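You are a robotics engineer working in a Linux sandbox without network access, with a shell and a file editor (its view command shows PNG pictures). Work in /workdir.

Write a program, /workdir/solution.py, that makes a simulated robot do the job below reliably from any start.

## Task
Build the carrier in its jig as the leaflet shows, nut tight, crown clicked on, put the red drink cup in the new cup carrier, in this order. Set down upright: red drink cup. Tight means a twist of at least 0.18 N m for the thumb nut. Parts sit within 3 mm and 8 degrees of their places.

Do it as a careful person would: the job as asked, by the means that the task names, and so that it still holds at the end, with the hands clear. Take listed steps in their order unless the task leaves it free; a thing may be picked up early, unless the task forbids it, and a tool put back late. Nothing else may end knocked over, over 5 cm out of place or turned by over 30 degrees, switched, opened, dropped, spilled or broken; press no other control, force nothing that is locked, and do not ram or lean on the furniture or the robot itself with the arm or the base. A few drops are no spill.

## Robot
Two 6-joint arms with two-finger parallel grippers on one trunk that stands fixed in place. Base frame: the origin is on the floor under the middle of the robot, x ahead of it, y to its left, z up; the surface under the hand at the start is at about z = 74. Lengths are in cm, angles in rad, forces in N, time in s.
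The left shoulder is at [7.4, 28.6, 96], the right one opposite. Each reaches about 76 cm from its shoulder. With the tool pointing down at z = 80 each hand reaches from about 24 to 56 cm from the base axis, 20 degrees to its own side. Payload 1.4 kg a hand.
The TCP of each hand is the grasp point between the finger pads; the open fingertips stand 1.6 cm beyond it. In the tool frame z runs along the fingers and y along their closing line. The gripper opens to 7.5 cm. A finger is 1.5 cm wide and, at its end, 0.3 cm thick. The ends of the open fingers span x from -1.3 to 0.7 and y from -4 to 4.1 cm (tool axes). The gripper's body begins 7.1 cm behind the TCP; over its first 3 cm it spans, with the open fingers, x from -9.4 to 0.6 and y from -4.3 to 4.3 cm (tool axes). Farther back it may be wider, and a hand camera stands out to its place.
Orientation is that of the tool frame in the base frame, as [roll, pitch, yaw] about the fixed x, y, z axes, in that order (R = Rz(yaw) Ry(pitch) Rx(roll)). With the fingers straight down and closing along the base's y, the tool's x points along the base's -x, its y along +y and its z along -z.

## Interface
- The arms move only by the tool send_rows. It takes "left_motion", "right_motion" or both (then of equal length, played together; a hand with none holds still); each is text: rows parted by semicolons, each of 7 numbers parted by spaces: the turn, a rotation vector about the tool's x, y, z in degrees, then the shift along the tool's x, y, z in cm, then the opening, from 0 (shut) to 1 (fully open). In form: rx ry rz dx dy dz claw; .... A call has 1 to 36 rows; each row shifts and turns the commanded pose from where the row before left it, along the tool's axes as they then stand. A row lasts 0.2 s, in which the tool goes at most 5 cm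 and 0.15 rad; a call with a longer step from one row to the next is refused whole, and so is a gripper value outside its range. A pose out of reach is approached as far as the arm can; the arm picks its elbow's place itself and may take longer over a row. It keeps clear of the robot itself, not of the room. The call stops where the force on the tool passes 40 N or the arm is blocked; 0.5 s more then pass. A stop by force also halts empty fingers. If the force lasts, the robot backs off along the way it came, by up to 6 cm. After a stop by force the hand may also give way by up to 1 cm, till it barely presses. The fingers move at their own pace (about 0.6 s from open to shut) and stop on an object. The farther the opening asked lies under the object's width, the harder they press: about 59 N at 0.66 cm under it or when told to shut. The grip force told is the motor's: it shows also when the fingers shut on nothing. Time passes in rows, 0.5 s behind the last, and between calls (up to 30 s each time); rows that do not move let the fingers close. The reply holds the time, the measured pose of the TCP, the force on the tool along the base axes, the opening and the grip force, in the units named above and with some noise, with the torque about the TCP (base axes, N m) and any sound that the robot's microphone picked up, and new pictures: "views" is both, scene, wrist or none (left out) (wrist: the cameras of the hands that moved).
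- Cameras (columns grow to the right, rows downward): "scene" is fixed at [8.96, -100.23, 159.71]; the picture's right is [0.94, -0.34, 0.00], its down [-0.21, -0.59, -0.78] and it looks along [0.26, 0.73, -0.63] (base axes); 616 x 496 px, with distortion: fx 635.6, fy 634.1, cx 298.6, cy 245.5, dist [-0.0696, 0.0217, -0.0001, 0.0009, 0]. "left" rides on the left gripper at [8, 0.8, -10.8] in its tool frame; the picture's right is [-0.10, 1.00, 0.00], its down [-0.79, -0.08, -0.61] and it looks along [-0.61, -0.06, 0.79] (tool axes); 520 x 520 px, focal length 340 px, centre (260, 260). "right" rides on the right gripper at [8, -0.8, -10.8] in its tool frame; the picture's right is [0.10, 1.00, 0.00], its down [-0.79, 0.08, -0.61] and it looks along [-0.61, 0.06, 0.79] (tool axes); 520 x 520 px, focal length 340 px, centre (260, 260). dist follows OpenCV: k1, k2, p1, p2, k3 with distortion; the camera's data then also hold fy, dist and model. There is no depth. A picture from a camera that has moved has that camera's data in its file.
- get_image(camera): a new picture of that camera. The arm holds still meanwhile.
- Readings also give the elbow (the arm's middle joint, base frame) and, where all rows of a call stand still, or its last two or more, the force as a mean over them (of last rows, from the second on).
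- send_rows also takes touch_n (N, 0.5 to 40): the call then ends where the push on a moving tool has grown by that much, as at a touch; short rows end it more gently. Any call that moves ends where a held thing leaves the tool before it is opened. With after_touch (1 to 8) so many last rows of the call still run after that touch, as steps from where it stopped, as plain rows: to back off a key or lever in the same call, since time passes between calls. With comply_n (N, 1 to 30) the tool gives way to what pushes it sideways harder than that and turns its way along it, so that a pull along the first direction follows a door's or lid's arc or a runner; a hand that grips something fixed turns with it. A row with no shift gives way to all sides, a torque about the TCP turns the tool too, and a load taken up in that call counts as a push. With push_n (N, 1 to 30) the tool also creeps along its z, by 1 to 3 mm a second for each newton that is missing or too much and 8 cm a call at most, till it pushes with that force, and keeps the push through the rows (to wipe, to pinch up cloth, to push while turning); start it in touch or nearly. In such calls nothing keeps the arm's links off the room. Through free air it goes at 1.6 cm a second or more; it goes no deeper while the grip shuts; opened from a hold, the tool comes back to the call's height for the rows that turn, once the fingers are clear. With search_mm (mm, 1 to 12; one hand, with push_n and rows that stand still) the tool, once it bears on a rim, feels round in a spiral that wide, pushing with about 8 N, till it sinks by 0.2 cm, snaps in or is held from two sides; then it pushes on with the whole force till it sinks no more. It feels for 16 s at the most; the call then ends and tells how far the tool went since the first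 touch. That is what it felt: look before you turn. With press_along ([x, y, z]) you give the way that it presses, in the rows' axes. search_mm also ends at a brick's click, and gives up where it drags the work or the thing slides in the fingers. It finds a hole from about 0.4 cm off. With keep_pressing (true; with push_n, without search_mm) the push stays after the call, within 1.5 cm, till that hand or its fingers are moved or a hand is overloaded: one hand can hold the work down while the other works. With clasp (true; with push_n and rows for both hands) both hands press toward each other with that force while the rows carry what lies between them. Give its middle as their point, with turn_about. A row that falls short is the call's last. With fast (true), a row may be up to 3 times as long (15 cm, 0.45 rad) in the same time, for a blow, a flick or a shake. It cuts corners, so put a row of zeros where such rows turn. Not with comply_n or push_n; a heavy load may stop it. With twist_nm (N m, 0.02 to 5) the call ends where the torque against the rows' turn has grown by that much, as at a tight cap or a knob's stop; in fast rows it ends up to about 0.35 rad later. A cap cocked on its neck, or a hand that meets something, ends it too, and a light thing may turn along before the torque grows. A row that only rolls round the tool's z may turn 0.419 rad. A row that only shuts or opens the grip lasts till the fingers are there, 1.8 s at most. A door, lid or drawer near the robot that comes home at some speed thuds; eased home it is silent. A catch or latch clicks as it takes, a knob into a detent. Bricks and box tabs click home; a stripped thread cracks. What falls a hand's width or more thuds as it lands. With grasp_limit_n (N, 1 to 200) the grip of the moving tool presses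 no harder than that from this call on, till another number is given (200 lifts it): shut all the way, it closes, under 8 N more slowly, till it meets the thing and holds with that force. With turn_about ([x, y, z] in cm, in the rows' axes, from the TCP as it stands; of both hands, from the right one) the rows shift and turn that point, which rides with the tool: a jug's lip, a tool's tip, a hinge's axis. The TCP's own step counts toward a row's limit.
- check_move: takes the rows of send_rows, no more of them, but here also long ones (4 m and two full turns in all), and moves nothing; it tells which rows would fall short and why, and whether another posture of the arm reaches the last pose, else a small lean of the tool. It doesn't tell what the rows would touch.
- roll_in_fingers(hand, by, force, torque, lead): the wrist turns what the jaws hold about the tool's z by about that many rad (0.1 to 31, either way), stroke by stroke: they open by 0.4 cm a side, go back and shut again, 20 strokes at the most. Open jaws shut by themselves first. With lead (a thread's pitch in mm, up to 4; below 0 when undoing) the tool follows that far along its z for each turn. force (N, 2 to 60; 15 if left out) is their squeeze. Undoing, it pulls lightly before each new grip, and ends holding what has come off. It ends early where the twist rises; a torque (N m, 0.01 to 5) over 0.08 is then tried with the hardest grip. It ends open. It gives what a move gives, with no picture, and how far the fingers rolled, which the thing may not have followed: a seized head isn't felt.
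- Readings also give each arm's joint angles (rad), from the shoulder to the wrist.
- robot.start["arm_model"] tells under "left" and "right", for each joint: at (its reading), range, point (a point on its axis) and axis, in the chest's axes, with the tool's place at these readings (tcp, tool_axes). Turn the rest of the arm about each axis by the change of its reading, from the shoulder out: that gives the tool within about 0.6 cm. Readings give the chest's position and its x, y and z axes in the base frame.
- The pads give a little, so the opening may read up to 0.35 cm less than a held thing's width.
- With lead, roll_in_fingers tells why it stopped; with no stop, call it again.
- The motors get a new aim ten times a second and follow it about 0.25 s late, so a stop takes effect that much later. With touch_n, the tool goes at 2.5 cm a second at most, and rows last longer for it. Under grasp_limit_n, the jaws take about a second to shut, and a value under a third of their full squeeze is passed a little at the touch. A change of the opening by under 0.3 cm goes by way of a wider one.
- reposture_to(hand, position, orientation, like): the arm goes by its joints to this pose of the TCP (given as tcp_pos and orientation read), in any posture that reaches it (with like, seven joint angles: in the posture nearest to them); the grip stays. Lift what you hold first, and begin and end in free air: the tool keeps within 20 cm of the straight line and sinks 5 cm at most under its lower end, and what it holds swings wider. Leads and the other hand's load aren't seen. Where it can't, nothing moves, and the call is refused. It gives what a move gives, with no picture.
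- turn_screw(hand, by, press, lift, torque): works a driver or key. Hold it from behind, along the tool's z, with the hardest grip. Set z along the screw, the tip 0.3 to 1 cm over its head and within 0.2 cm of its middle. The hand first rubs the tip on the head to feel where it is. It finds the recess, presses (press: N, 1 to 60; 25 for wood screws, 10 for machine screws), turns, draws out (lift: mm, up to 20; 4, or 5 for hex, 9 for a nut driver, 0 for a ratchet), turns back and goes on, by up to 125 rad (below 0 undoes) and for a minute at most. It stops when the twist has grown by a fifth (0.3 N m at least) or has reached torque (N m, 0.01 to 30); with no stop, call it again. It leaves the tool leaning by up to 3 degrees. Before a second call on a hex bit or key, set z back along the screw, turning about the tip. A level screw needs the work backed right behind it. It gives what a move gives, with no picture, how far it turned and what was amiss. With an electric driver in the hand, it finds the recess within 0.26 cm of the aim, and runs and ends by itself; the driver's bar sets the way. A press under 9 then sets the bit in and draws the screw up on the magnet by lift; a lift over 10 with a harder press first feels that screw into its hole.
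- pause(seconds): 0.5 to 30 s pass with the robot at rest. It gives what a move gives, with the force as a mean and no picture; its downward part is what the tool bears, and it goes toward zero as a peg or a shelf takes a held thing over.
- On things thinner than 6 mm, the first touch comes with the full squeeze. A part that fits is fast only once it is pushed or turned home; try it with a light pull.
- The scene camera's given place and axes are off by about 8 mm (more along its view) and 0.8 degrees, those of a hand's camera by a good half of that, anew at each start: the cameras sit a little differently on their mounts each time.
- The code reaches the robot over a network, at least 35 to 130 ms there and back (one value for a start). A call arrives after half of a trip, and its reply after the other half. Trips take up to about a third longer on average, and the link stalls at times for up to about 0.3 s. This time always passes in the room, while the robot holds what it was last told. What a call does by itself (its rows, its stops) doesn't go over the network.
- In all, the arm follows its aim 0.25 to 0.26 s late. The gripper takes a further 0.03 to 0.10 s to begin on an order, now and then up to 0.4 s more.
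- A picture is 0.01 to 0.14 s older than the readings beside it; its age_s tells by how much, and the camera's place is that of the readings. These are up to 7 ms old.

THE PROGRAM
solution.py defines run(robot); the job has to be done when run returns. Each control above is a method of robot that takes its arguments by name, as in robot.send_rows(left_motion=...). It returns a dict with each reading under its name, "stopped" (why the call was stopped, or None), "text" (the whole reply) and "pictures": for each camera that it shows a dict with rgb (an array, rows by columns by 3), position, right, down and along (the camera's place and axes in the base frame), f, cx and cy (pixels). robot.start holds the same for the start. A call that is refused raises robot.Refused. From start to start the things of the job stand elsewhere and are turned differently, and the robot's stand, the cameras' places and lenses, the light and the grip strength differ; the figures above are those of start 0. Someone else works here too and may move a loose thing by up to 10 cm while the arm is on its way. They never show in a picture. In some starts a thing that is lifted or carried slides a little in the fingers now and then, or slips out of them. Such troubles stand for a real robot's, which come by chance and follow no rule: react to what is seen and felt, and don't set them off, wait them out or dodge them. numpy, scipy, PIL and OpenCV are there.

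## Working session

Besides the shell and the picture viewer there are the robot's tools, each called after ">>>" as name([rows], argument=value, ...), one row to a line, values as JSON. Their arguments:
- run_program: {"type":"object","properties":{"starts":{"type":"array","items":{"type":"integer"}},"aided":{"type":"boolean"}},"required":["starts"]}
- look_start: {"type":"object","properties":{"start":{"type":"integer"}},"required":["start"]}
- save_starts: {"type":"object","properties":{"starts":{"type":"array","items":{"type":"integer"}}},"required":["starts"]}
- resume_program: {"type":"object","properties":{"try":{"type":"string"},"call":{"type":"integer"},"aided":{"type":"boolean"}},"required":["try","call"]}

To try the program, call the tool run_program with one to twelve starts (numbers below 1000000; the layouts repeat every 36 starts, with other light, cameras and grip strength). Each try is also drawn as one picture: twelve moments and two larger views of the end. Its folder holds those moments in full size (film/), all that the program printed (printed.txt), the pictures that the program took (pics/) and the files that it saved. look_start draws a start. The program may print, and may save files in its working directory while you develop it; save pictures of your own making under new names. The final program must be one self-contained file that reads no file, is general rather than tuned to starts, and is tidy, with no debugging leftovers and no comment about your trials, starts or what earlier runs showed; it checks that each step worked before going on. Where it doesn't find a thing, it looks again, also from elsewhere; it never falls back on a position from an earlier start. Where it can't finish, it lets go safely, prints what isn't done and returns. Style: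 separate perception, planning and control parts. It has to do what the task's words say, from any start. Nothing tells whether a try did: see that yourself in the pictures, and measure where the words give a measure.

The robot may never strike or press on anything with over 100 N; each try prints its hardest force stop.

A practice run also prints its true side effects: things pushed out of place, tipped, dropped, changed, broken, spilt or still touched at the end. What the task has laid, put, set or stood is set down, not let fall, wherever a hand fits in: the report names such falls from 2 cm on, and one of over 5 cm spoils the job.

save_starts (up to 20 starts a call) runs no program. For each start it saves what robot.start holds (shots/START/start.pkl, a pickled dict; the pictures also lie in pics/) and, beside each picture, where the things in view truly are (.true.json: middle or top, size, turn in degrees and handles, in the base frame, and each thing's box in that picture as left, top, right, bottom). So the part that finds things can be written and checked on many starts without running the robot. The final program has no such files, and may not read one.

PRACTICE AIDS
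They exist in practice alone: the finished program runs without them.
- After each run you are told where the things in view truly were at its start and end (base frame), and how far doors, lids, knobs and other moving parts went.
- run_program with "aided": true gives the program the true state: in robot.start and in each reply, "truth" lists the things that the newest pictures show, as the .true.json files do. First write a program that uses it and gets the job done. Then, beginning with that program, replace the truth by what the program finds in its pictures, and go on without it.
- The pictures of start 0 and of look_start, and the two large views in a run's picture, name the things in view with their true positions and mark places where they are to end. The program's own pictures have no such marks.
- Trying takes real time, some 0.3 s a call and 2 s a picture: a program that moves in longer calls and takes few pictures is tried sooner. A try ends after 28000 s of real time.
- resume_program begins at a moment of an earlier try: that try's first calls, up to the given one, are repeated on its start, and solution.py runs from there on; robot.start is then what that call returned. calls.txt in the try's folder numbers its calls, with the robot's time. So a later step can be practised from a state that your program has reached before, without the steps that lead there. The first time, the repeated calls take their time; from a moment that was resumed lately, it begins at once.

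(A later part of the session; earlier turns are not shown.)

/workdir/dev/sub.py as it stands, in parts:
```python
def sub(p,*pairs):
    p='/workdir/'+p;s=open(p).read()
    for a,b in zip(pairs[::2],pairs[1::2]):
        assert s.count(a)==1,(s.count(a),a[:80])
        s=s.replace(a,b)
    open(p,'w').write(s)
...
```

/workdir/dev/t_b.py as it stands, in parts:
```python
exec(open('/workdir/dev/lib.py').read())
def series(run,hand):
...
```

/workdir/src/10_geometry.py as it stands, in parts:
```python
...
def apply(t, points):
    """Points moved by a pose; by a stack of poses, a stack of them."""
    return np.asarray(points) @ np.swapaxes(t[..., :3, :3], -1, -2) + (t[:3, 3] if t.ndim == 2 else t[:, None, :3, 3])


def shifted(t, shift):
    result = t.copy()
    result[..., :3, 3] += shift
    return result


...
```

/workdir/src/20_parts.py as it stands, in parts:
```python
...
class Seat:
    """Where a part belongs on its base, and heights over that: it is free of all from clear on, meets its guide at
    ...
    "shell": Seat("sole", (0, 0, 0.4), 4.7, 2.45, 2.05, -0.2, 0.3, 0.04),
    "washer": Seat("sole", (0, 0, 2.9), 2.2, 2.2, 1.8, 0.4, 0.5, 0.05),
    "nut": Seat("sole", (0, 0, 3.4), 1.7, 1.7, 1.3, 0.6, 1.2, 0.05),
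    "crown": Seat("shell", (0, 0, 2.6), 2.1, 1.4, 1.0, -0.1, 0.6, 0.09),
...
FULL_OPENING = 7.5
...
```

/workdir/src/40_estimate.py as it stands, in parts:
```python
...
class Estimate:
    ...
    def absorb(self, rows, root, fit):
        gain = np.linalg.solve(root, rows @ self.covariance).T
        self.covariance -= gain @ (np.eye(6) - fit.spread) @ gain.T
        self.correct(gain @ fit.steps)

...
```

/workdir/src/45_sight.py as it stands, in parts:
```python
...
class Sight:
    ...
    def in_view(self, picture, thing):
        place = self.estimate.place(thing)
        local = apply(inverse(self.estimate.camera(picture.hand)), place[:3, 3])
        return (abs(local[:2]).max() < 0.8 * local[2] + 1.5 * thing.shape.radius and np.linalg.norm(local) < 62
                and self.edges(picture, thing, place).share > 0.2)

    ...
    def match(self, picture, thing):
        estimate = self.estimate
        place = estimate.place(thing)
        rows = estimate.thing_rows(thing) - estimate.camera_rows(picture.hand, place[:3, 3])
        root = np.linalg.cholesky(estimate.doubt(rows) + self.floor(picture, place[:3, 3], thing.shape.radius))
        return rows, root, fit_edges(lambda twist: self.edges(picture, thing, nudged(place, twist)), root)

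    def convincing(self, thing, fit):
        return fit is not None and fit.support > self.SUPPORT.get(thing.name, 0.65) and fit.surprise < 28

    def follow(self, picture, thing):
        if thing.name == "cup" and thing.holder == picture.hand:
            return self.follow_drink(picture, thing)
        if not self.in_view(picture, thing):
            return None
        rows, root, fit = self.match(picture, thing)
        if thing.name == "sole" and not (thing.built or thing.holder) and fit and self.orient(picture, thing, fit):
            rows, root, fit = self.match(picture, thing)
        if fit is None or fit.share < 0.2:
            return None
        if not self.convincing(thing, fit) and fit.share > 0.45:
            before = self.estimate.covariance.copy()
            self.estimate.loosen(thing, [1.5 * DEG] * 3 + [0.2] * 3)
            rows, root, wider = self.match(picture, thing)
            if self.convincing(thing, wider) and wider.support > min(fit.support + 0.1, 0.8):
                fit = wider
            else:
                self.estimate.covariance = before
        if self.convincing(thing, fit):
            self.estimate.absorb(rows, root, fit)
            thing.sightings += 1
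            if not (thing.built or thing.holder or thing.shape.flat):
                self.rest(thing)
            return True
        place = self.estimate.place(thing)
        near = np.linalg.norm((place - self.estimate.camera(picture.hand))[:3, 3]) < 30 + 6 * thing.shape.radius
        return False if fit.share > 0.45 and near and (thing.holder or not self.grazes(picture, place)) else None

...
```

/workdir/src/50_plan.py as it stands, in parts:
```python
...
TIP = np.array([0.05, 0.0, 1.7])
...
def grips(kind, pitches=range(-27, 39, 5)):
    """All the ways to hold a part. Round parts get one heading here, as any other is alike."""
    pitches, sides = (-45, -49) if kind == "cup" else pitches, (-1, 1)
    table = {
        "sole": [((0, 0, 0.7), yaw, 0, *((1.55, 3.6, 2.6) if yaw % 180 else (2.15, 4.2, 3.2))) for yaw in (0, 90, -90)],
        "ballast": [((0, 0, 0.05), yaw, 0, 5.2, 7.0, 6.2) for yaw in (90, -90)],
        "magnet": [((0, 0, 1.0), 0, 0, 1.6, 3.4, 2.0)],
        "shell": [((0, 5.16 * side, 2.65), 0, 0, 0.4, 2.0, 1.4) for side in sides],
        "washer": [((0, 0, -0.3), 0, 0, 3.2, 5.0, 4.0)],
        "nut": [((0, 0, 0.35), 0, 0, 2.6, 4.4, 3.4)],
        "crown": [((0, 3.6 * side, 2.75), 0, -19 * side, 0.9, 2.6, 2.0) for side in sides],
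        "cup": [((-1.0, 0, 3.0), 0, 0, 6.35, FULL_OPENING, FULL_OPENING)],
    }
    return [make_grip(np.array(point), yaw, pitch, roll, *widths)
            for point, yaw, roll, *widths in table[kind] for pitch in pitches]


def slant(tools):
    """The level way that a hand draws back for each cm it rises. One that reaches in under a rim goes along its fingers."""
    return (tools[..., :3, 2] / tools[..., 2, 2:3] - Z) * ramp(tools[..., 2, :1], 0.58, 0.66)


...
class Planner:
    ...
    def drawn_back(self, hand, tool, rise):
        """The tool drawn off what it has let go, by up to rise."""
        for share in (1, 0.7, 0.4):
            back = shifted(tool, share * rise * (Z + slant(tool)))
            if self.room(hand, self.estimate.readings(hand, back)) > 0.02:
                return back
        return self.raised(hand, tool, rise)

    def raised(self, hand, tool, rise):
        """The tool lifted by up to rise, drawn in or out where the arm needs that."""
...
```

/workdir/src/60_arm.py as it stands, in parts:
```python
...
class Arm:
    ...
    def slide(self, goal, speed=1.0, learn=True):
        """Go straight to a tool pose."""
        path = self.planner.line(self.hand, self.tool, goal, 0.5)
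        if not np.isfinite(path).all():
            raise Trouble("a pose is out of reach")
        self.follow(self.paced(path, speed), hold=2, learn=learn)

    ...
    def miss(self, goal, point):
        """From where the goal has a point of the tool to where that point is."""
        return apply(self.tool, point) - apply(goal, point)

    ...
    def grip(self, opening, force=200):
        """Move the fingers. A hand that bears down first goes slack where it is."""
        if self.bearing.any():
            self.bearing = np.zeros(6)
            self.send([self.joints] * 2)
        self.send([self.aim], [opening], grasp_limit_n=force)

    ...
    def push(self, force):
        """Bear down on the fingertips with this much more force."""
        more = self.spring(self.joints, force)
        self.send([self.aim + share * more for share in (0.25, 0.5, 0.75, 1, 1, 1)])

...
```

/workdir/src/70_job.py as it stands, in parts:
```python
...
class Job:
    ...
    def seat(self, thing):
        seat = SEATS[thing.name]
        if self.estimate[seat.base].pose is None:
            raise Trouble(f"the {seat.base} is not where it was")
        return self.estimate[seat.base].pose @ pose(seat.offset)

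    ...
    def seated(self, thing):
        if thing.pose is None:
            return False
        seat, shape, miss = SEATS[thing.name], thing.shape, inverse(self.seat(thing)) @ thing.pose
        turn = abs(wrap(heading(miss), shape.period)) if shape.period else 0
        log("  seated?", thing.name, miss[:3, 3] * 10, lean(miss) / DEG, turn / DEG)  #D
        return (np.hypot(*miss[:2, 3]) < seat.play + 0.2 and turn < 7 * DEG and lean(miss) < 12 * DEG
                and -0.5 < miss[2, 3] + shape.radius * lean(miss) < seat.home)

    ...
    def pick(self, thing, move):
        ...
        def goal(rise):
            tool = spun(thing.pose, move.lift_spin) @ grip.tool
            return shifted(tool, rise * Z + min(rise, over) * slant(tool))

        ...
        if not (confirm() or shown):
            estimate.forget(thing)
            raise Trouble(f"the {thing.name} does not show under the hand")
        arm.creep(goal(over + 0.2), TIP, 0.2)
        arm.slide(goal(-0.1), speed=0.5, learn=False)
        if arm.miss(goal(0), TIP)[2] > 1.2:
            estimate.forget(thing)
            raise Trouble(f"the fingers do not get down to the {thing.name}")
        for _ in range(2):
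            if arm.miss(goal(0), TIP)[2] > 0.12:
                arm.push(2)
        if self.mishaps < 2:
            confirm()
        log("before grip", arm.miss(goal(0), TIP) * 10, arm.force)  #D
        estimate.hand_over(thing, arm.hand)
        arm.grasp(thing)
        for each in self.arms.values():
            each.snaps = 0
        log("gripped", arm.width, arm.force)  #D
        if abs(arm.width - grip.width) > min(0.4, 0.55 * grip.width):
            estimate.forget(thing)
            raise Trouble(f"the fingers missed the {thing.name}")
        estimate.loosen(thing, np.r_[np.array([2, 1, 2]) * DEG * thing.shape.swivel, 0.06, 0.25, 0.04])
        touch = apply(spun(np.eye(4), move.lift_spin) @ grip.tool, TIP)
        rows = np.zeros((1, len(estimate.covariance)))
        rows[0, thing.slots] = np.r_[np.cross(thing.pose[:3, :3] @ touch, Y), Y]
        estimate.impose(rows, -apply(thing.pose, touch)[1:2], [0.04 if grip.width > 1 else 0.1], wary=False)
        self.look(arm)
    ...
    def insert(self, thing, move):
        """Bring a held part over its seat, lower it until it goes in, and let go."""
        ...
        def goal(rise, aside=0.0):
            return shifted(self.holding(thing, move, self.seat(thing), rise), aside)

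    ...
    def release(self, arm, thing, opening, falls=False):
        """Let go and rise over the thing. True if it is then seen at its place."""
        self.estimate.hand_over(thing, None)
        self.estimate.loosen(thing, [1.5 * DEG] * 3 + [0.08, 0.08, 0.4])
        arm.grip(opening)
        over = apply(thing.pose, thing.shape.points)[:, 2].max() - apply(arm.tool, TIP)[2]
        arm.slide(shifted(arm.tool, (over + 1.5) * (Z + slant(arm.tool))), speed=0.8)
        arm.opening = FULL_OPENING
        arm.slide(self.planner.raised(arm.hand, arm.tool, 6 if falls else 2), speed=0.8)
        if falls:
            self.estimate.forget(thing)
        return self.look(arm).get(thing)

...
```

```bash
cd /workdir && cp -r src dev/src_034 && python3 - <<'EOF'
import sys; sys.path.insert(0,'/workdir/dev')
from sub import *
sub('src/20_parts.py','"washer": Seat("sole", (0, 0, 2.9)','"washer": Seat("shell", (0, 0, 2.5)','"nut": Seat("sole", (0, 0, 3.4)','"nut": Seat("shell", (0, 0, 3.0)')
sub('src/45_sight.py','''    def convincing(self, thing, fit):
        return fit is not None and fit.support > self.SUPPORT.get(thing.name, 0.65) and fit.surprise < 28

    def follow(self, picture, thing):
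''','''    def convincing(self, thing, fit, allowance=0.0):
        return fit is not None and fit.support > self.SUPPORT.get(thing.name, 0.65) - allowance and fit.surprise < 28

    def follow(self, picture, thing):
        """Whether a thing is at its place, or None. Too little shows of the covered sole, which goes with the shell."""
''','''        if not self.in_view(picture, thing):
            return None
        rows, root, fit = self.match(picture, thing)
''','''        if (thing.name == "sole" and self.estimate["shell"].built) or not self.in_view(picture, thing):
            return None
        rows, root, fit = self.match(picture, thing)
''','''        if self.convincing(thing, fit):
            self.estimate.absorb(rows, root, fit)
            thing.sightings += 1
            if not (thing.built''','''        if self.convincing(thing, fit, 0.1 if thing.holder else 0.0):
            self.estimate.absorb(rows, root, fit)
            thing.sightings += 1
            if not (thing.built''')
sub('src/70_job.py','np.hypot(*miss[:2, 3]) < seat.play + 0.2 and','np.hypot(*miss[:2, 3]) < max(seat.play + 0.2, 0.45) and',
'''        for _ in range(2):
            if arm.miss(goal(0), TIP)[2] > 0.12:
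                arm.push(2)
''','''        for _ in range(3):
            high = arm.miss(goal(0), TIP)[2]
            if high > (0.5 if thing.name == "cup" else 0.12):
                arm.push(np.clip(3 * high, 0.8, 2))
''',
'if abs(arm.width - grip.width) > min(0.4, 0.55 * grip.width):','if not -min(0.45, 0.55 * grip.width) < arm.width - grip.width < 0.25:',
'''        over = apply(thing.pose, thing.shape.points)[:, 2].max() - apply(arm.tool, TIP)[2]
        arm.slide(shifted(arm.tool, (over + 1.5) * (Z + slant(arm.tool))), speed=0.8)
        arm.opening = FULL_OPENING
        arm.slide(self.planner.raised(arm.hand, arm.tool, 6 if falls else 2), speed=0.8)
''','''        clear = apply(thing.pose, thing.shape.points)[:, 2].max() + 1.5
        arm.slide(self.planner.drawn_back(arm.hand, arm.tool, clear - apply(arm.tool, TIP)[2]), speed=0.8)
        arm.opening = FULL_OPENING
        arm.slide(self.planner.raised(arm.hand, arm.tool, clear + (6 if falls else 2) - apply(arm.tool, TIP)[2]), speed=0.8)
''')
sub('src/50_plan.py','0, 0, 6.35, FULL_OPENING','0, 0, 6.45, FULL_OPENING',
'''        """The tool drawn off what it has let go, by up to rise."""
        for share in (1, 0.7, 0.4):
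            back = shifted(tool, share * rise * (Z + slant(tool)))
''','''        """The tool drawn off what it has let go, by up to rise. From under a rim it goes flatter than its fingers point."""
        for share, flat in ((1, 0.6), (1, 0.3), (0.7, 0.6), (1, 0), (0.7, 0), (0.4, 0)):
            back = shifted(tool, share * rise * (Z + slant(tool) - flat * min(np.linalg.norm(slant(tool)), 1) * Z))
''')
EOF
grep -h "gripped" runs/03[1-4]_*/log.txt | awk '{printf "%.1f\n",$3}' | sort -n | uniq -c | awk '{printf "%s:%s ",$2,$1}'; echo; sed -n 215,390p src/45_sight.py
```

```text
0.3:9 0.4:21 0.7:1 0.8:10 0.9:12 1.0:4 1.4:50 1.5:11 2.1:31 2.4:31 2.5:8 2.6:21 2.9:1 3.0:12 3.1:17 5.1:1 5.2:30 6.1:1 6.2:1 6.4:7 6.5:20 6.6:5 6.7:1 

    def landings(self, thing, line):
        """The points of a falling line at which a small stray part would rest on what is built, else its end."""
        inside = np.zeros(len(line), bool)
        if thing.last is not None and thing.shape.radius < 3:
            for other in self.estimate.known():
                for solid in other.shape.solids if other.built else ():
                    inside |= solid.depth(apply(inverse(other.pose), line)) > 0
        return line[1:][inside[1:] & ~inside[:-1]][:3] if inside.any() else line[-1:]

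    def sweep(self, picture, thing, trials):
        """Slide the thing's edges from each place by all its shifts. The few poses that agree best with the picture."""
        camera, found, spots = self.estimate.camera(picture.hand), [], []
        for place, shifts in trials:
            if np.linalg.norm((place - camera)[:3, 3]) < 54 and picture.shows(picture.project(camera, place[:3, 3] + shifts[::7])).any():
                eye = apply(inverse(place), camera[:3, 3])
                contours = [contour for solid in thing.shape.solids for contour in solid.contours(eye)]
                edges = Edges(picture, camera, contours, place, masked=False)
                if edges.share > 0.4:
                    score = edges.scan(shifts, 48) * edges.share ** 0.5
                    found.append((score.max(), shifted(place, shifts[score.argmax()])))
        for score, spot in sorted(found, key=lambda entry: -entry[0]):
            if score > 0.25 and len(spots) < 4 and all(gap(spot, other) > 1.5 for other in spots) and \
                    not self.taken(thing, spot) and not self.covers(picture, thing, spot):
                spots.append(spot)
        return spots

    def scan(self, picture, thing):
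        """Search all of the table that the picture shows."""
        shape = thing.shape
        step, tile, z = (0.6, 12.0, TABLE) if shape.flat else (0.35, 7.0, TABLE + 0.8)
        line = np.arange(-tile / 2, tile / 2, step)
        shifts = grid(line, line, 0)
        return self.sweep(picture, thing, [(pose(point, rot(turn * Z)), shifts) for turn in shape.turns(0.9) for point
                                           in grid(np.arange(22, 76, tile), np.arange(-60, 64, tile), z)])

    def leanings(self, picture, thing):
        """Search round the work for a thing that leans on it: its low side outward, and both sides borne."""
        jig, shape, trials = self.estimate["jig"], thing.shape, []
        rims = np.vstack([apply(other.pose, other.shape.points) for other in self.estimate.known() if other.built] + [[jig.pose[:3, 3]]])
        radii = np.arange(0, 20, 0.1)
        reach = np.hypot(*(rims - jig.pose[:3, 3])[:, :2].T)
        profile = np.where(reach > radii[:, None], rims[:, 2] - TABLE, 0).max(1).clip(jig.shape.height * (radii < 8))
        foot = disc(shape.radius, 0.5)
        for tilt in np.arange(12, 61, 6) * DEG:
            under = foot @ rot(tilt * Y).T
            shifts = grid(np.arange(0, 12, 0.3), np.arange(-0.7, 0.8, 0.35), 0)
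            rises = np.interp(np.linalg.norm((shifts[:, None] + under)[..., :2], axis=2), radii, profile) - under[:, 2]
            shifts[:, 2] = rises.max(1)
            shifts = shifts[abs(rises[:, foot[:, 0] > 0].max(1) - rises[:, foot[:, 0] < 0].max(1)) < 1.4]
            for side, turn in itertools.product(np.arange(0, 360, 10) * DEG, shape.turns(1.5)) if len(shifts) else ():
                frame, middle = pose(jig.pose[:3, 3], rot(side * Z)), np.median(shifts, axis=0)
                trials.append((frame @ pose(middle, rot(tilt * Y) @ rot(turn * Z)), (shifts - middle) @ frame[:3, :3].T))
        return self.sweep(picture, thing, trials)

    def astride(self, thing, place):
        """Whether a thing at this place reaches over the edge of a board or of anything else, so that it may tilt."""
        for other in self.estimate.known():
            if other is not thing and not other.holder:
                solid, points = other.shape.solids[0], apply(inverse(other.pose) @ place, thing.shape.points)
                depths = solid.depth(points * [1, 1, 0] + (solid.bottom + solid.top) / 2 * Z)
                if depths.min() < 0 < depths.max():
                    return True
        return False

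    def guesses(self, thing, spot):
        """Poses in which a thing may rest at a spot, each with its spread."""
        (x, y, z), turn, shape = spot[:3, 3], heading(spot), thing.shape
        tilt, rise = {"cup": (1, 0.4), "crown": (6, 0.6), "washer": (2, 0.7)}.get(thing.kind, (2, 0.6))
        if lean(spot) > 5 * DEG:
            return [(spot, np.array([5 * DEG, 5 * DEG, 10 * DEG if shape.period else 1e-3, 0.3, 0.3, 0.8]))]
        if thing.last is not None and thing.name in ("sole", "ballast", "shell") and self.astride(thing, spot):
            tilt = 5
        if shape.flat:
            z, tilt, rise = TABLE, 0.1, 0.03
        elif z < TABLE + 1:
            z += {"cup": -0.6, "washer": 0.9}.get(thing.kind, 0)
        else:
            tilt = 7
        sideways = 0.2 * shape.radius if shape.colour else 0.4 if z < TABLE + 1 else 0.8
        spread = np.array([tilt * DEG, tilt * DEG, 8 * DEG if shape.period else 1e-3, sideways, sideways, rise])
        headings = {"sole": np.arange(-180, 180, 45) * DEG, "jig": np.array([0, -25, 25]) * DEG}.get(thing.kind, [turn])
        found = [(pose((x, y, z), rot(angle * Z)), spread) for angle in headings]
        if shape.waist:
            if not shape.reversible:
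                found.append((pose((x, y, z + shape.height), rot(np.pi * X)), spread))
            for angle in np.arange(0, 180 if shape.reversible else 360, 45) * DEG:
                lying = pose((x, y, z + shape.radius), rot(angle * Z) @ rot(np.pi / 2 * Y))
                found.append((lying @ pose(-shape.waist * Z), spread + [0, 0, 14 * DEG, 0, 0, 0]))
        return found

    def overlap(self, picture, thing, place):
        """How well a thing's silhouette and the patch of its colour cover each other."""
        camera, drawn = self.estimate.camera(picture.hand), np.zeros_like(picture.free)
        for solid in thing.shape.solids:
            rims = picture.project(camera, apply(place, np.vstack([solid.rim(z)[0] for z in (solid.bottom, solid.top)])))
            cv2.fillConvexPoly(drawn, cv2.convexHull(np.round(rims).astype(np.int32)), 1)
        near = cv2.dilate(drawn, np.ones((1 + int(0.8 * np.sqrt(drawn.sum())),) * 2, np.uint8)) & picture.free
        coloured, drawn = picture.tone(thing.shape.colour)[near > 0] > 0.4, drawn[near > 0] > 0
        return (coloured & drawn).sum() / max((coloured | drawn).sum(), 1)

    def covers(self, picture, thing, place):
        """Whether a thing at this place would hide a small coloured part that the picture shows."""
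        local = inverse(place)
        eye = apply(local, self.estimate.camera(picture.hand)[:3, 3])
        for other in self.shown:
            if other is not thing and other.built and other.shape.colour and other.shape.radius < 3:
                points = apply(local @ other.pose, other.shape.points)
                if np.any([solid.hides(points, eye) for solid in thing.shape.solids], axis=0).mean() > 0.9:
                    return True
        return False

    def candidates(self, picture, thing, spots):
        """The convincing fits at these spots, best first: (merit, pose, the guess, its spread)."""
        estimate, hand, found = self.estimate, picture.hand, []
        for place, spread in [guess for spot in spots for guess in self.guesses(thing, spot)]:
            if self.taken(thing, place) or self.grazes(picture, place):
                continue
            sight, slide = place[:3, 3] - estimate.camera(hand)[:3, 3], np.eye(6)
            slide[3:, 3:] = np.outer(sight / min(sight[2], -0.3 * np.linalg.norm(sight)), Z)
            doubt = estimate.doubt(estimate.camera_rows(hand, place[:3, 3])) + np.diag(spread ** 2)
            doubt = slide @ doubt @ slide.T + np.diag(spread ** 2 * [0, 0, 0, 1, 1, 0])
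            fit = fit_edges(lambda twist: self.edges(picture, thing, nudged(place, twist)), np.linalg.cholesky(doubt))
            if not self.convincing(thing, fit) or fit.share <= 0.45:
                continue
            fitted, merit = nudged(place, fit.twist), fit.merit
            if thing.shape.waist:
                faint_collar = 0.06 * (fitted[2, 2] < -0.8)
                merit += self.overlap(picture, thing, fitted) - 0.2 * fit.share + faint_collar
            if not self.taken(thing, fitted) and not self.covers(picture, thing, fitted):
                found.append((merit, fitted, place, spread))
        return sorted(found, key=lambda candidate: -candidate[0])

    def adopt(self, picture, thing, fitted, place, spread):
        """Begin anew with a thing at a fitted pose. False if it does not hold up."""
        estimate, resting = self.estimate, [0, 1, 5]
        estimate.set(thing, fitted, [0.5, 0.5, 0.5, 8, 8, 8])
        rows = estimate.thing_rows(thing) - estimate.camera_rows(picture.hand, fitted[:3, 3])
        estimate.impose(rows, np.zeros(6), [0.1 / thing.shape.radius ** 0.5] * 3 + [0.3, 0.3, 0.3 + 0.5 / thing.shape.radius])
        estimate.impose(estimate.thing_rows(thing)[resting], twist_between(thing.pose, place)[resting], spread[resting])
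        if not self.follow(picture, thing):
            thing.pose = None
        return thing.pose is not None

    def find(self, picture, thing):
        """Look for a thing all over the picture. A large one that has left the fingers may lean on the work."""
        found = self.candidates(picture, thing, self.spots(picture, thing))
        if thing.fell and thing.name in ("ballast", "shell", "crown") and not (found and found[0][0] > 0.95):
            found += [entry for entry in self.candidates(picture, thing, self.leanings(picture, thing)) if entry[0] > 0.76]
        return bool(found) and self.adopt(picture, thing, *max(found, key=lambda candidate: candidate[0])[1:])

    def review(self, picture, thing):
        """From nearby, check which way up a part is that may topple."""
        waist, foot = apply(thing.pose, thing.shape.waist * Z), apply(thing.pose, thing.shape.points)[:, 2].min()
        found = self.candidates(picture, thing, [pose((*waist[:2], foot))])
        likeness = [fitted[:3, 2] @ thing.pose[:3, 2] for _, fitted, *_ in found]
        alike = [merit for (merit, *_), like in zip(found, likeness) if (abs(like) if thing.shape.reversible else like) > 0.9]
        log("    review", [(round(c[0], 2), round(like, 1)) for c, like in zip(found, likeness)][:4])  #D
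        if found and found[0][0] > max(alike, default=0) + 0.03:
            self.adopt(picture, thing, *found[0][1:])

    def taken(self, thing, place):
        """Whether a place is off the table or holds another thing. A stray part may lie on what is built."""
        jig = self.estimate["jig"]
        edge = 14 if jig.pose is None or thing is jig else jig.pose[0, 3] - APRON + 0.7 * thing.shape.radius - 3
        if not (edge < place[0, 3] < 78 and abs(place[1, 3]) < 68):
            return True
        stray = thing.last is not None and (thing.shape.radius < 3 or place[2, 3] > seat_height(thing.name) - 0.6)
        for other in self.estimate.known():
            beneath = other.built and stray and other.shape is not thing.shape
            if other is not thing and not other.holder and not beneath and other.shape.flat == thing.shape.flat and \
                    gap(place, other.pose) < 0.75 * (other.shape.radius + thing.shape.radius) + 0.3:
                return True
        return False
```

```bash
cd /workdir && python3 dev/build.py && python3 -c "import solution" && wc src/*.py && cat src/70_job.py
```

```text
   201   1035   7945 src/10_geometry.py
   247   1521  12532 src/20_parts.py
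   250   1578  13173 src/30_vision.py
   192    900   8371 src/40_estimate.py
   388   2824  24303 src/45_sight.py
   354   2835  20964 src/50_plan.py
   234   1409  12193 src/60_arm.py
   486   2569  23798 src/70_job.py
  2352  14671 123279 total


# ======================================================================================
# The job
# ======================================================================================

# The twist (N m) by which the nut is made tight, over what its free run takes.
TWIST = 0.35

# Points of the table to look at, for the left arm: x, y, the tool's heading and pitch, and the opening.
SURVEY = ((44, 8, -20, 14, 7.5), (28, 6, -25, 4, 4.5), (27, 32, 0, 4, 7.5), (44, 33, 5, 14, 6.0),
          (60, 36, 8, 25, 7.5), (59, 12, -15, 25, 7.5), (36, 44, 20, 8, 7.5), (53, 46, 20, 22, 7.5))

# Looks for a lost thing: the camera's distance, how far beside the thing's last place it aims, and the tool's headings.
SEARCH = ((30, (0, 0), (0, -20, 20)), (28, (-9, 0), (0, -20, 20)), (28, (2, 8), (-45, -20)), (28, (2, -8), (45, 20)),
          (28, (8, 0), (0, -20, 20)), (23, (0, 0), (-45, 45)))


class Job:
    def __init__(self, robot):
        self.estimate = Estimate(robot.start)
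        self.sight, self.planner = Sight(self.estimate), Planner(self.estimate)
        self.arms = {hand: Arm(robot, self.estimate, self.planner, hand) for hand in HANDS}
        self.parked = {hand: False for hand in HANDS}
        self.done, self.mishaps, self.upsets, self.surveys = [], 0, 0, 0

    # ---- looking

    def use(self, hand):
        """The arm, with any other one out of its way."""
        for other, side in zip(HANDS, (1, -1)):
            if other != hand and not self.parked[other]:
                self.arms[other].travel(pose((24, 44 * side, 100), pointing(0.6 * side, 0.1)), speed=4.0)
                self.parked[other] = True
        if hand:
            self.parked[hand] = False
            return self.arms[hand]

    def loose(self, thing):
        """Whether a thing lies about, so that it may be moved unseen."""
        fixed = thing.built or thing.holder or (thing.name == "jig" and self.estimate["sole"].built)
        return thing.pose is not None and not fixed

    def look(self, arm, empty=False, review=None):
        """Take a picture, follow what is known and look for the rest. Tells which things were at their places."""
        picture = arm.picture()
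        seen = self.sight.read(picture, empty)
        if review and review.shape.waist:
            self.sight.review(picture, review)
        for thing, there in seen.items():
            if there is False and self.loose(thing) and thing.misses >= thing.sightings:
                log("lost", thing.name)  #D
                self.estimate.forget(thing)
        for thing in self.estimate.things.values():
            if thing.pose is None or (self.loose(thing) and thing.misses > 1):
                seen[thing] = self.sight.find(picture, thing) or seen.get(thing, False)
        debug_look(self, picture, seen)  #D
        return seen

    def survey(self, things):
        """Look over the table until these things are known, each time from a little elsewhere."""
        for hand, side in zip(HANDS, (1, -1)):
            for count, (x, y, yaw, pitch, opening) in enumerate(SURVEY):
                missing = [thing for thing in things if thing.pose is None]
                mine = [thing for thing in missing if len(things) == 1 or
                        (thing.name in ("cup", "crown", "nut", "washer", "crown board")) == (hand == "right")]
                if not mine and (count >= 4 or len(things) == 1):
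                    break
                turn, distance = (0, 18, -18)[self.surveys % 3], (39, 31)[self.surveys % 2]
                arm, axes = self.use(hand), pointing((side * yaw + turn) * DEG, pitch * DEG)
                eye = np.array([x, side * y, TABLE + 1]) - distance * axes @ [-np.sin(13 * DEG), 0, np.cos(13 * DEG)]
                arm.opening = opening
                with contextlib.suppress(Trouble):
                    arm.travel(pose(eye - axes @ camera_mount(hand)[:3, 3], axes), speed=4.0)
                self.look(arm, empty=True)
        self.surveys += 1

    def inspect(self, point, distance, headings=(0, -20, 20, -45, 45)):
        """Look at a point with the hand on its side, or else the other."""
        hands = sorted(HANDS, key=lambda hand: np.linalg.norm(point - self.arms[hand].kinematics.base) + 8 * self.parked[hand])
        for hand in hands:
            view = self.planner.view(hand, point, distance, headings=headings)
            if view is not None:
                arm = self.use(hand)
                arm.opening = FULL_OPENING
                arm.travel(view, speed=4.0)
                return self.look(arm, empty=True)
        return {}

    def locate(self, thing):
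        """Make sure that a thing is known: look around where it was, after each mishap from elsewhere, then all over."""
        if self.loose(thing) and thing.misses > 1:
            self.estimate.forget(thing)
        first = max(self.mishaps - 1, 0) % len(SEARCH)
        for distance, shift, headings in SEARCH[first:] + SEARCH[:first]:
            if thing.pose is None and thing.last is not None:
                self.inspect(np.r_[thing.last[:2, 3] + shift, TABLE + 2], distance, headings)
        if thing.pose is None and self.surveys < 9:
            self.survey([thing])
        if thing.pose is None:
            raise Trouble(f"the {thing.name} is nowhere to be seen")

    def verify(self, thing):
        """Have a close look at a thing, from other sides too if need be; forget it if it does not show."""
        for headings in ((0, -20, 20), (-45, -20), (45, 20)):
            if thing.pose is None or self.inspect(thing.pose[:3, 3], 21 + thing.shape.height, headings).get(thing):
                return
        if thing.pose is not None:
            self.estimate.forget(thing)

    def watch(self, arm, thing):
        """Look at a held thing, which may have slid in the fingers."""
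        for slack in (0.1, 1.0, 2.5, 5.0):
            if arm.width < 0.2:
                break
            self.estimate.loosen(thing, slack * np.r_[np.array([3, 4, 3]) * DEG * thing.shape.swivel, 0.15, 0.04, 0.25])
            if self.look(arm).get(thing) is not False:
                return
        raise Trouble(f"the {thing.name} has slipped")

    # ---- where parts belong

    def seat(self, thing):
        seat = SEATS[thing.name]
        if self.estimate[seat.base].pose is None:
            raise Trouble(f"the {seat.base} is not where it was")
        return self.estimate[seat.base].pose @ pose(seat.offset)

    def offset(self, thing):
        """From the thing's seat to the thing."""
        return self.estimate.place(thing)[:3, 3] - self.seat(thing)[:3, 3]

    def seated(self, thing):
        if thing.pose is None:
            return False
        seat, shape, miss = SEATS[thing.name], thing.shape, inverse(self.seat(thing)) @ thing.pose
        turn = abs(wrap(heading(miss), shape.period)) if shape.period else 0
        log("  seated?", thing.name, miss[:3, 3] * 10, lean(miss) / DEG, turn / DEG)  #D
        return (np.hypot(*miss[:2, 3]) < max(seat.play + 0.2, 0.45) and turn < 7 * DEG and lean(miss) < 12 * DEG
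                and -0.5 < miss[2, 3] + shape.radius * lean(miss) < seat.home)

    def tie(self, thing):
        """Take in that a thing sits on its seat."""
        seat, parts = SEATS[thing.name], [0, 1, 3, 4, 5]
        spread = np.array([0.3 * DEG, 0.3 * DEG, 0, 0.6 * seat.play, 0.6 * seat.play, 0.02])
        change = np.r_[np.cross(thing.pose[:3, 2], self.seat(thing)[:3, 2]), -self.offset(thing)]
        self.estimate.impose(self.estimate.relative_rows(thing, self.estimate[seat.base])[parts], change[parts], spread[parts])

    # ---- picking up and setting down

    def pick(self, thing, move):
        arm, grip, estimate = self.use(move.hand), move.grip, self.estimate
        planned = thing.pose

        def goal(rise):
            tool = spun(thing.pose, move.lift_spin) @ grip.tool
            return shifted(tool, rise * Z + min(rise, over) * slant(tool))

        def confirm(empty=False, review=None):
            there = self.look(arm, empty, review).get(thing)
            if there is False and thing.pose is not None:
                there = self.look(arm).get(thing)
            if there is False and thing.pose is not None:
                estimate.forget(thing)
            if thing.pose is None or gap(thing.pose, planned) > 1.5 or thing.pose[:3, 2] @ planned[:3, 2] < 0.95 or \
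                    abs(thing.pose[2, 3] - planned[2, 3]) > 1.0 or thing.sightings < 2:
                raise Trouble(f"the {thing.name} is not as it was")
            return there

        over = apply(thing.pose, thing.shape.points)[:, 2].max() - apply(spun(thing.pose, move.lift_spin) @ grip.tool, TIP)[2]
        arm.opening = max(grip.approach, 4.5)
        arm.travel(self.planner.raised(arm.hand, goal(over), 6))
        confirm(empty=True, review=thing)
        arm.opening = grip.approach
        arm.slide(goal(over + 3), speed=1.5)
        shown = confirm(review=thing)
        arm.slide(goal(over + 1.1))
        if not (confirm() or shown):
            estimate.forget(thing)
            raise Trouble(f"the {thing.name} does not show under the hand")
        arm.creep(goal(over + 0.2), TIP, 0.2)
        arm.slide(goal(-0.1), speed=0.5, learn=False)
        if arm.miss(goal(0), TIP)[2] > 1.2:
            estimate.forget(thing)
            raise Trouble(f"the fingers do not get down to the {thing.name}")
        for _ in range(3):
            high = arm.miss(goal(0), TIP)[2]
            if high > (0.5 if thing.name == "cup" else 0.12):
                arm.push(np.clip(3 * high, 0.8, 2))
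        if self.mishaps < 2:
            confirm()
        log("before grip", arm.miss(goal(0), TIP) * 10, arm.force)  #D
        estimate.hand_over(thing, arm.hand)
        arm.grasp(thing)
        for each in self.arms.values():
            each.snaps = 0
        log("gripped", arm.width, arm.force)  #D
        if not -min(0.45, 0.55 * grip.width) < arm.width - grip.width < 0.25:
            estimate.forget(thing)
            raise Trouble(f"the fingers missed the {thing.name}")
        estimate.loosen(thing, np.r_[np.array([2, 1, 2]) * DEG * thing.shape.swivel, 0.06, 0.25, 0.04])
        touch = apply(spun(np.eye(4), move.lift_spin) @ grip.tool, TIP)
        rows = np.zeros((1, len(estimate.covariance)))
        rows[0, thing.slots] = np.r_[np.cross(thing.pose[:3, :3] @ touch, Y), Y]
        estimate.impose(rows, -apply(thing.pose, touch)[1:2], [0.04 if grip.width > 1 else 0.1], wary=False)
        self.look(arm)
        arm.slide(shifted(arm.tool, 2.5 * Z), speed=0.8)
        self.watch(arm, thing)

    def holding(self, thing, move, place, rise):
        """The tool's pose at which the held thing is level and by rise over a place."""
        turn = heading(spun(place, move.set_spin) @ move.grip.tool @ thing.pose)
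        if thing.shape.period:
            turn -= wrap(turn - heading(place), thing.shape.period)
        return pose(place[:3, 3] + rise * Z, rot(turn * Z)) @ inverse(thing.pose)

    def insert(self, thing, move):
        """Bring a held part over its seat, lower it until it goes in, and let go."""
        arm, seat, estimate = self.arms[move.hand], SEATS[thing.name], self.estimate

        def goal(rise, aside=0.0):
            return shifted(self.holding(thing, move, self.seat(thing), rise), aside)

        def press(rise, aside=0.0):
            arm.slide(goal(rise, aside), speed=0.4, learn=False)
            estimate.jostle(0.08, 0.4 * DEG)
            self.watch(arm, thing)
            log("pressed", self.offset(thing) * 10, arm.force)  #D
            return self.offset(thing)[2]

        arm.travel(self.planner.raised(arm.hand, goal(seat.clear + 1.0), 2.5), speed=1.5 if thing.name == "cup" else 2.5)
        self.watch(arm, thing)
        arm.slide(goal(seat.clear + 1.0))
        self.watch(arm, thing)
        debug_mark(self, "over " + thing.name, move)  #D
        for attempt in range(14):
            inward = unit((arm.kinematics.base - self.seat(thing)[:3, 3]) * [1, 1, 0])
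            aside = 0.055 * np.sqrt(attempt % 7) * rot(2.4 * (attempt - 1) * Z) @ inward
            if attempt or seat.clear > seat.entry:
                arm.slide(goal(seat.entry + 1.1, aside), speed=0.7)
                self.watch(arm, thing)
            fingers = apply(goal(max(seat.rest, 0) + 0.4), gripper_points(arm.hand, arm.width))
            if self.planner.clearance(fingers) < -0.3:
                raise Trouble(f"the {thing.name} sits badly in the fingers")
            arm.creep(goal(seat.entry + 0.25, aside), thing.pose[:3, 3], 0.08 + 0.2 * seat.play)
            log("hover", self.offset(thing) * 10, arm.force)  #D
            if press(max(seat.entry - 0.9, seat.rest), aside) < seat.caught:
                break
        else:
            raise Trouble(f"the {thing.name} does not go in")
        if seat.entry - 0.9 > seat.rest:
            press(seat.rest)
        thing.built = True
        estimate.jostle(0.06, 0.3 * DEG)
        if not self.release(arm, thing, move.grip.release):
            self.verify(thing)

    def release(self, arm, thing, opening, falls=False):
        """Let go and rise over the thing. True if it is then seen at its place."""
        self.estimate.hand_over(thing, None)
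        self.estimate.loosen(thing, [1.5 * DEG] * 3 + [0.08, 0.08, 0.4])
        arm.grip(opening)
        clear = apply(thing.pose, thing.shape.points)[:, 2].max() + 1.5
        arm.slide(self.planner.drawn_back(arm.hand, arm.tool, clear - apply(arm.tool, TIP)[2]), speed=0.8)
        arm.opening = FULL_OPENING
        arm.slide(self.planner.raised(arm.hand, arm.tool, clear + (6 if falls else 2) - apply(arm.tool, TIP)[2]), speed=0.8)
        if falls:
            self.estimate.forget(thing)
        return self.look(arm).get(thing)

    def set_down(self, thing, tool, falls=False, doubt=0.0):
        """Put a held thing on the table, with the tool at this pose.

        falls: it will settle otherwise than it is held. doubt: how much lower it may hang than is known."""
        arm = self.arms[thing.holder]
        arm.travel(shifted(tool, (2.0 + doubt) * Z), speed=1.5 if thing.name == "cup" else 2.5)
        with contextlib.suppress(Trouble):
            self.watch(arm, thing)
        foot = apply(tool @ thing.pose, thing.shape.points)[:, 2].min()
        if not arm.touch_down(shifted(tool, (TABLE + doubt - foot) * Z)):
            raise Trouble(f"nothing bears the {thing.name}")
        self.release(arm, thing, arm.width + 1.4, falls)

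    def recover(self):
        """After a mishap: set down what a hand still holds, and lift the hands clear."""
        self.upsets += 1
        for arm in self.arms.values():
            thing = self.estimate.load(arm.hand)
            if thing:
                arm.grasp(thing)
            if thing and arm.width > 0.2:
                arm.slide(self.planner.raised(arm.hand, arm.tool, 3), speed=0.8)
                with contextlib.suppress(Trouble):
                    self.watch(arm, thing)
                tool = self.planner.aside(thing)
                if tool is not None and self.upsets < 4:
                    self.set_down(thing, tool, falls=True, doubt=0.3 * thing.shape.height)
                    continue
                if not arm.touch_down(arm.tool):
                    raise Trouble(f"nothing bears the {thing.name}")
            if thing:
                self.estimate.forget(thing)
            if not self.parked[arm.hand]:
                arm.grip(min(arm.width + 1.2, FULL_OPENING))
                arm.slide(self.planner.drawn_back(arm.hand, arm.tool, 6.5))
        self.upsets = 0

    # ---- the steps

    def mount(self, thing):
        """One go at bringing a part to its seat or nearer to that. True once it is seen to sit there."""
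        self.locate(self.estimate["jig"])
        self.locate(thing)
        if not thing.built and self.seated(thing):
            self.verify(thing)
        if thing.pose is not None and not self.seated(thing):
            thing.built = False
            self.carry(thing)
        thing.built = self.seated(thing)
        if thing.built and thing.name not in ("nut", "crown"):
            self.tie(thing)
        return thing.built

    def carry(self, thing):
        """Take a part to its seat; one that has toppled or is badly placed for that, first to another place on the table."""
        if thing.toppled:
            move, tool = self.planner.tumble(thing)
            if move is None:
                return self.clear_away(thing)
            log("flip", move.hand, lean(thing.pose) / DEG, lean(tool @ inverse(move.grip.tool)) / DEG, tool[:3, 3])  #D
            self.pick(thing, move)
            return self.set_down(thing, tool, falls=True)
        goal = shifted(self.seat(thing), max(SEATS[thing.name].rest, 0) * Z)
        moves = self.planner.moves(thing, thing.pose, goal)
        direct = moves[min(self.mishaps // 2, len(moves) - 1)] if moves else None
        if direct is None or direct.cost > 6:
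            cost, move, place = self.planner.relay(thing, goal)
            if move and (direct is None or cost < direct.cost):
                log("relay", move.hand, place[:3, 3], cost, direct and direct.cost)  #D
                self.pick(thing, move)
                return self.set_down(thing, self.holding(thing, move, place, 0))
        if direct is None:
            return self.clear_away(thing)
        log("move", thing.name, direct.hand, direct.cost, np.arccos(-direct.grip.tool[2, 2]) / DEG)  #D
        self.pick(thing, direct)
        self.insert(thing, direct)

    def clear_away(self, thing):
        """Take a part in any grip that fits, after each mishap in another one, and set it down where there is room."""
        moves = self.planner.any_grips(thing)[:5]
        if not moves:
            self.estimate.forget(thing)
            raise Trouble(f"no grip takes the {thing.name}")
        log("relay any", len(moves), moves[0].hand, moves[0].cost)  #D
        self.pick(thing, moves[self.mishaps % len(moves)])
        self.recover()

    def busy(self):
        return next((hand for hand in HANDS if not self.parked[hand]), None)

    def tighten(self, nut):
        """Run the nut down stroke by stroke; turn slowly near its seat, until the twist has grown by TWIST.

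        The hand bears down to keep the sole in the jig. Work that has climbed out even so is shoved or turned back."""
        debug_mark(self, "tighten")  #D
        move = self.planner.stroke(self.seat(nut), 0.4, self.busy())
        arm, estimate, first, last = self.use(move.hand), self.estimate, move.lift_spin, move.set_spin
        log("stroke", move.hand, move.cost, np.arccos(-move.grip.tool[2, 2]) / DEG, (move.lift_spin - move.set_spin) / DEG)  #D
        winder, twist, returns, sole = Winder(arm, nut, move), 0.0, 0, estimate["sole"]

        def come_to(goal, shove=0.0):
            arm.slide(goal, speed=0.4 if shove else 3.5, learn=not shove)
            estimate.loosen(nut, [0.3 * DEG] * 3 + [0.03, 0.03, 0.05])
            estimate.jostle(0.1 + shove, 0.3 * DEG, 1.2 * DEG)
            self.look(arm)
            log("stroke", self.offset(nut) * 10, lean(estimate["shell"].pose) / DEG, self.offset(sole) * 10)  #D
            if nut.misses > 3:
                estimate.forget(nut)
                raise Trouble("the nut is not on the stud")
            return self.offset(nut)[2]

        arm.opening = move.grip.approach
        arm.travel(winder.goal(first, 2.5))
        self.look(arm)
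        for _ in range(64):
            height, tight = come_to(winder.goal(first)), twist >= TWIST
            tilted, astray = lean(estimate["shell"].pose) > 1.2 * DEG, self.offset(sole) * [1, 1, 0]
            if tight and (not tilted or returns > 3):
                self.tie(sole)
                return come_to(shifted(arm.tool, 3.5 * Z)) < 0.3 and not nut.misses
            if tight:
                come_to(winder.goal(last))
            near = height < 0.2 or (height < 0.35 and twist > 0.12)
            winder.take(last if tight else first, 200 if tight or near else 20)
            if np.linalg.norm(astray) > (0.2 if tilted else 0.4):
                come_to(shifted(arm.tool, -astray), np.linalg.norm(astray))
            if tight:
                winder.wind(last, first, 4, 0.7 * TWIST)
                twist, returns = 0.0, returns + 1
            elif near:
                twist = winder.wind(first, last, 10, TWIST)
            else:
                twist = min(winder.run(first, last, 10), 0.9 * TWIST)
                if twist > 0.15 and height > 0.35:
                    winder.turn(last, first, 4)
            arm.grip(move.grip.release)
        raise Trouble("the nut does not get tight")

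    def click(self, crown):
        """Press the crown home with the shut fingertips on the floor of its pocket. True if it has snapped in."""
        debug_mark(self, "click")  #D
        move = self.planner.stroke(self.seat(crown), 2.6, self.busy())
        arm, spin = self.use(move.hand), (move.lift_spin + move.set_spin) / 2

        def goal(rise):
            return pose(crown.pose[:3, 3] + rise * Z, rot(spin * Z)) @ move.grip.tool

        def snapped():
            return any(each.snaps for each in self.arms.values())

        arm.opening = 0
        arm.travel(goal(2.5))
        self.look(arm)
        arm.slide(goal(-0.3), speed=0.6, learn=False)
        aim = arm.aim
        for count in range(6):
            arm.push(5)
            log("push", arm.force, (arm.tool - goal(0))[:3, 3] * 10)  #D
            if count and snapped():
                break
        arm.send([arm.aim + share * (aim - arm.aim) for share in (0.25, 0.5, 0.75, 1)])
        arm.slide(goal(2.5))
        arm.opening = FULL_OPENING
        self.estimate.loosen(crown, [2 * DEG, 2 * DEG, 0, 0.1, 0.1, 0.3])
        self.estimate.jostle(0.08, 0.4 * DEG)
        self.look(arm)
        log("clicked", self.offset(crown) * 10, lean(crown.pose) / DEG)  #D
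        home = self.seated(crown) and (snapped() or self.offset(crown)[2] < 0.08)
        if home:
            self.tie(crown)
        return home

    def stand_back(self, cup):
        """Draw the hands away. True if the cup is still seen in the carrier."""
        if not self.inspect(apply(cup.pose, 4 * Z), 34).get(cup):
            self.verify(cup)
        return self.seated(cup)

    def fit(self, thing):
        """Mount a part and make it fast, with fresh tries after mishaps."""
        finish = {"nut": self.tighten, "crown": self.click, "cup": self.stand_back}.get(thing.name)
        why, upset, self.mishaps = f"the {thing.name} does not stay in its place", False, 0
        for _ in range(16):
            try:
                if upset:
                    self.recover()
                upset = False
                if self.mount(thing) and (finish is None or finish(thing)):
                    return
            except (Trouble, np.linalg.LinAlgError) as trouble:
                log("TROUBLE", trouble)  #D
                why, upset, self.mishaps = str(trouble), True, self.mishaps + 1
        raise Trouble(why)

    def build(self):
        for name in list(SEATS)[len(self.done):]:
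            debug_mark(self, name)  #D
            self.fit(self.estimate[name])
            self.done.append(name)

    def withdraw(self):
        """Give up: leave the hands empty and clear of the work."""
        for _ in range(6):
            with contextlib.suppress(Trouble):
                self.recover()
                return self.use(None)


def run(robot):
    job = Job(robot)
    try:
        job.survey(list(job.estimate.things.values()))
        job.build()
    except Trouble as trouble:
        job.withdraw()
        print(f"Not done: {', '.join(name for name in SEATS if name not in job.done)} ({trouble}).")
```

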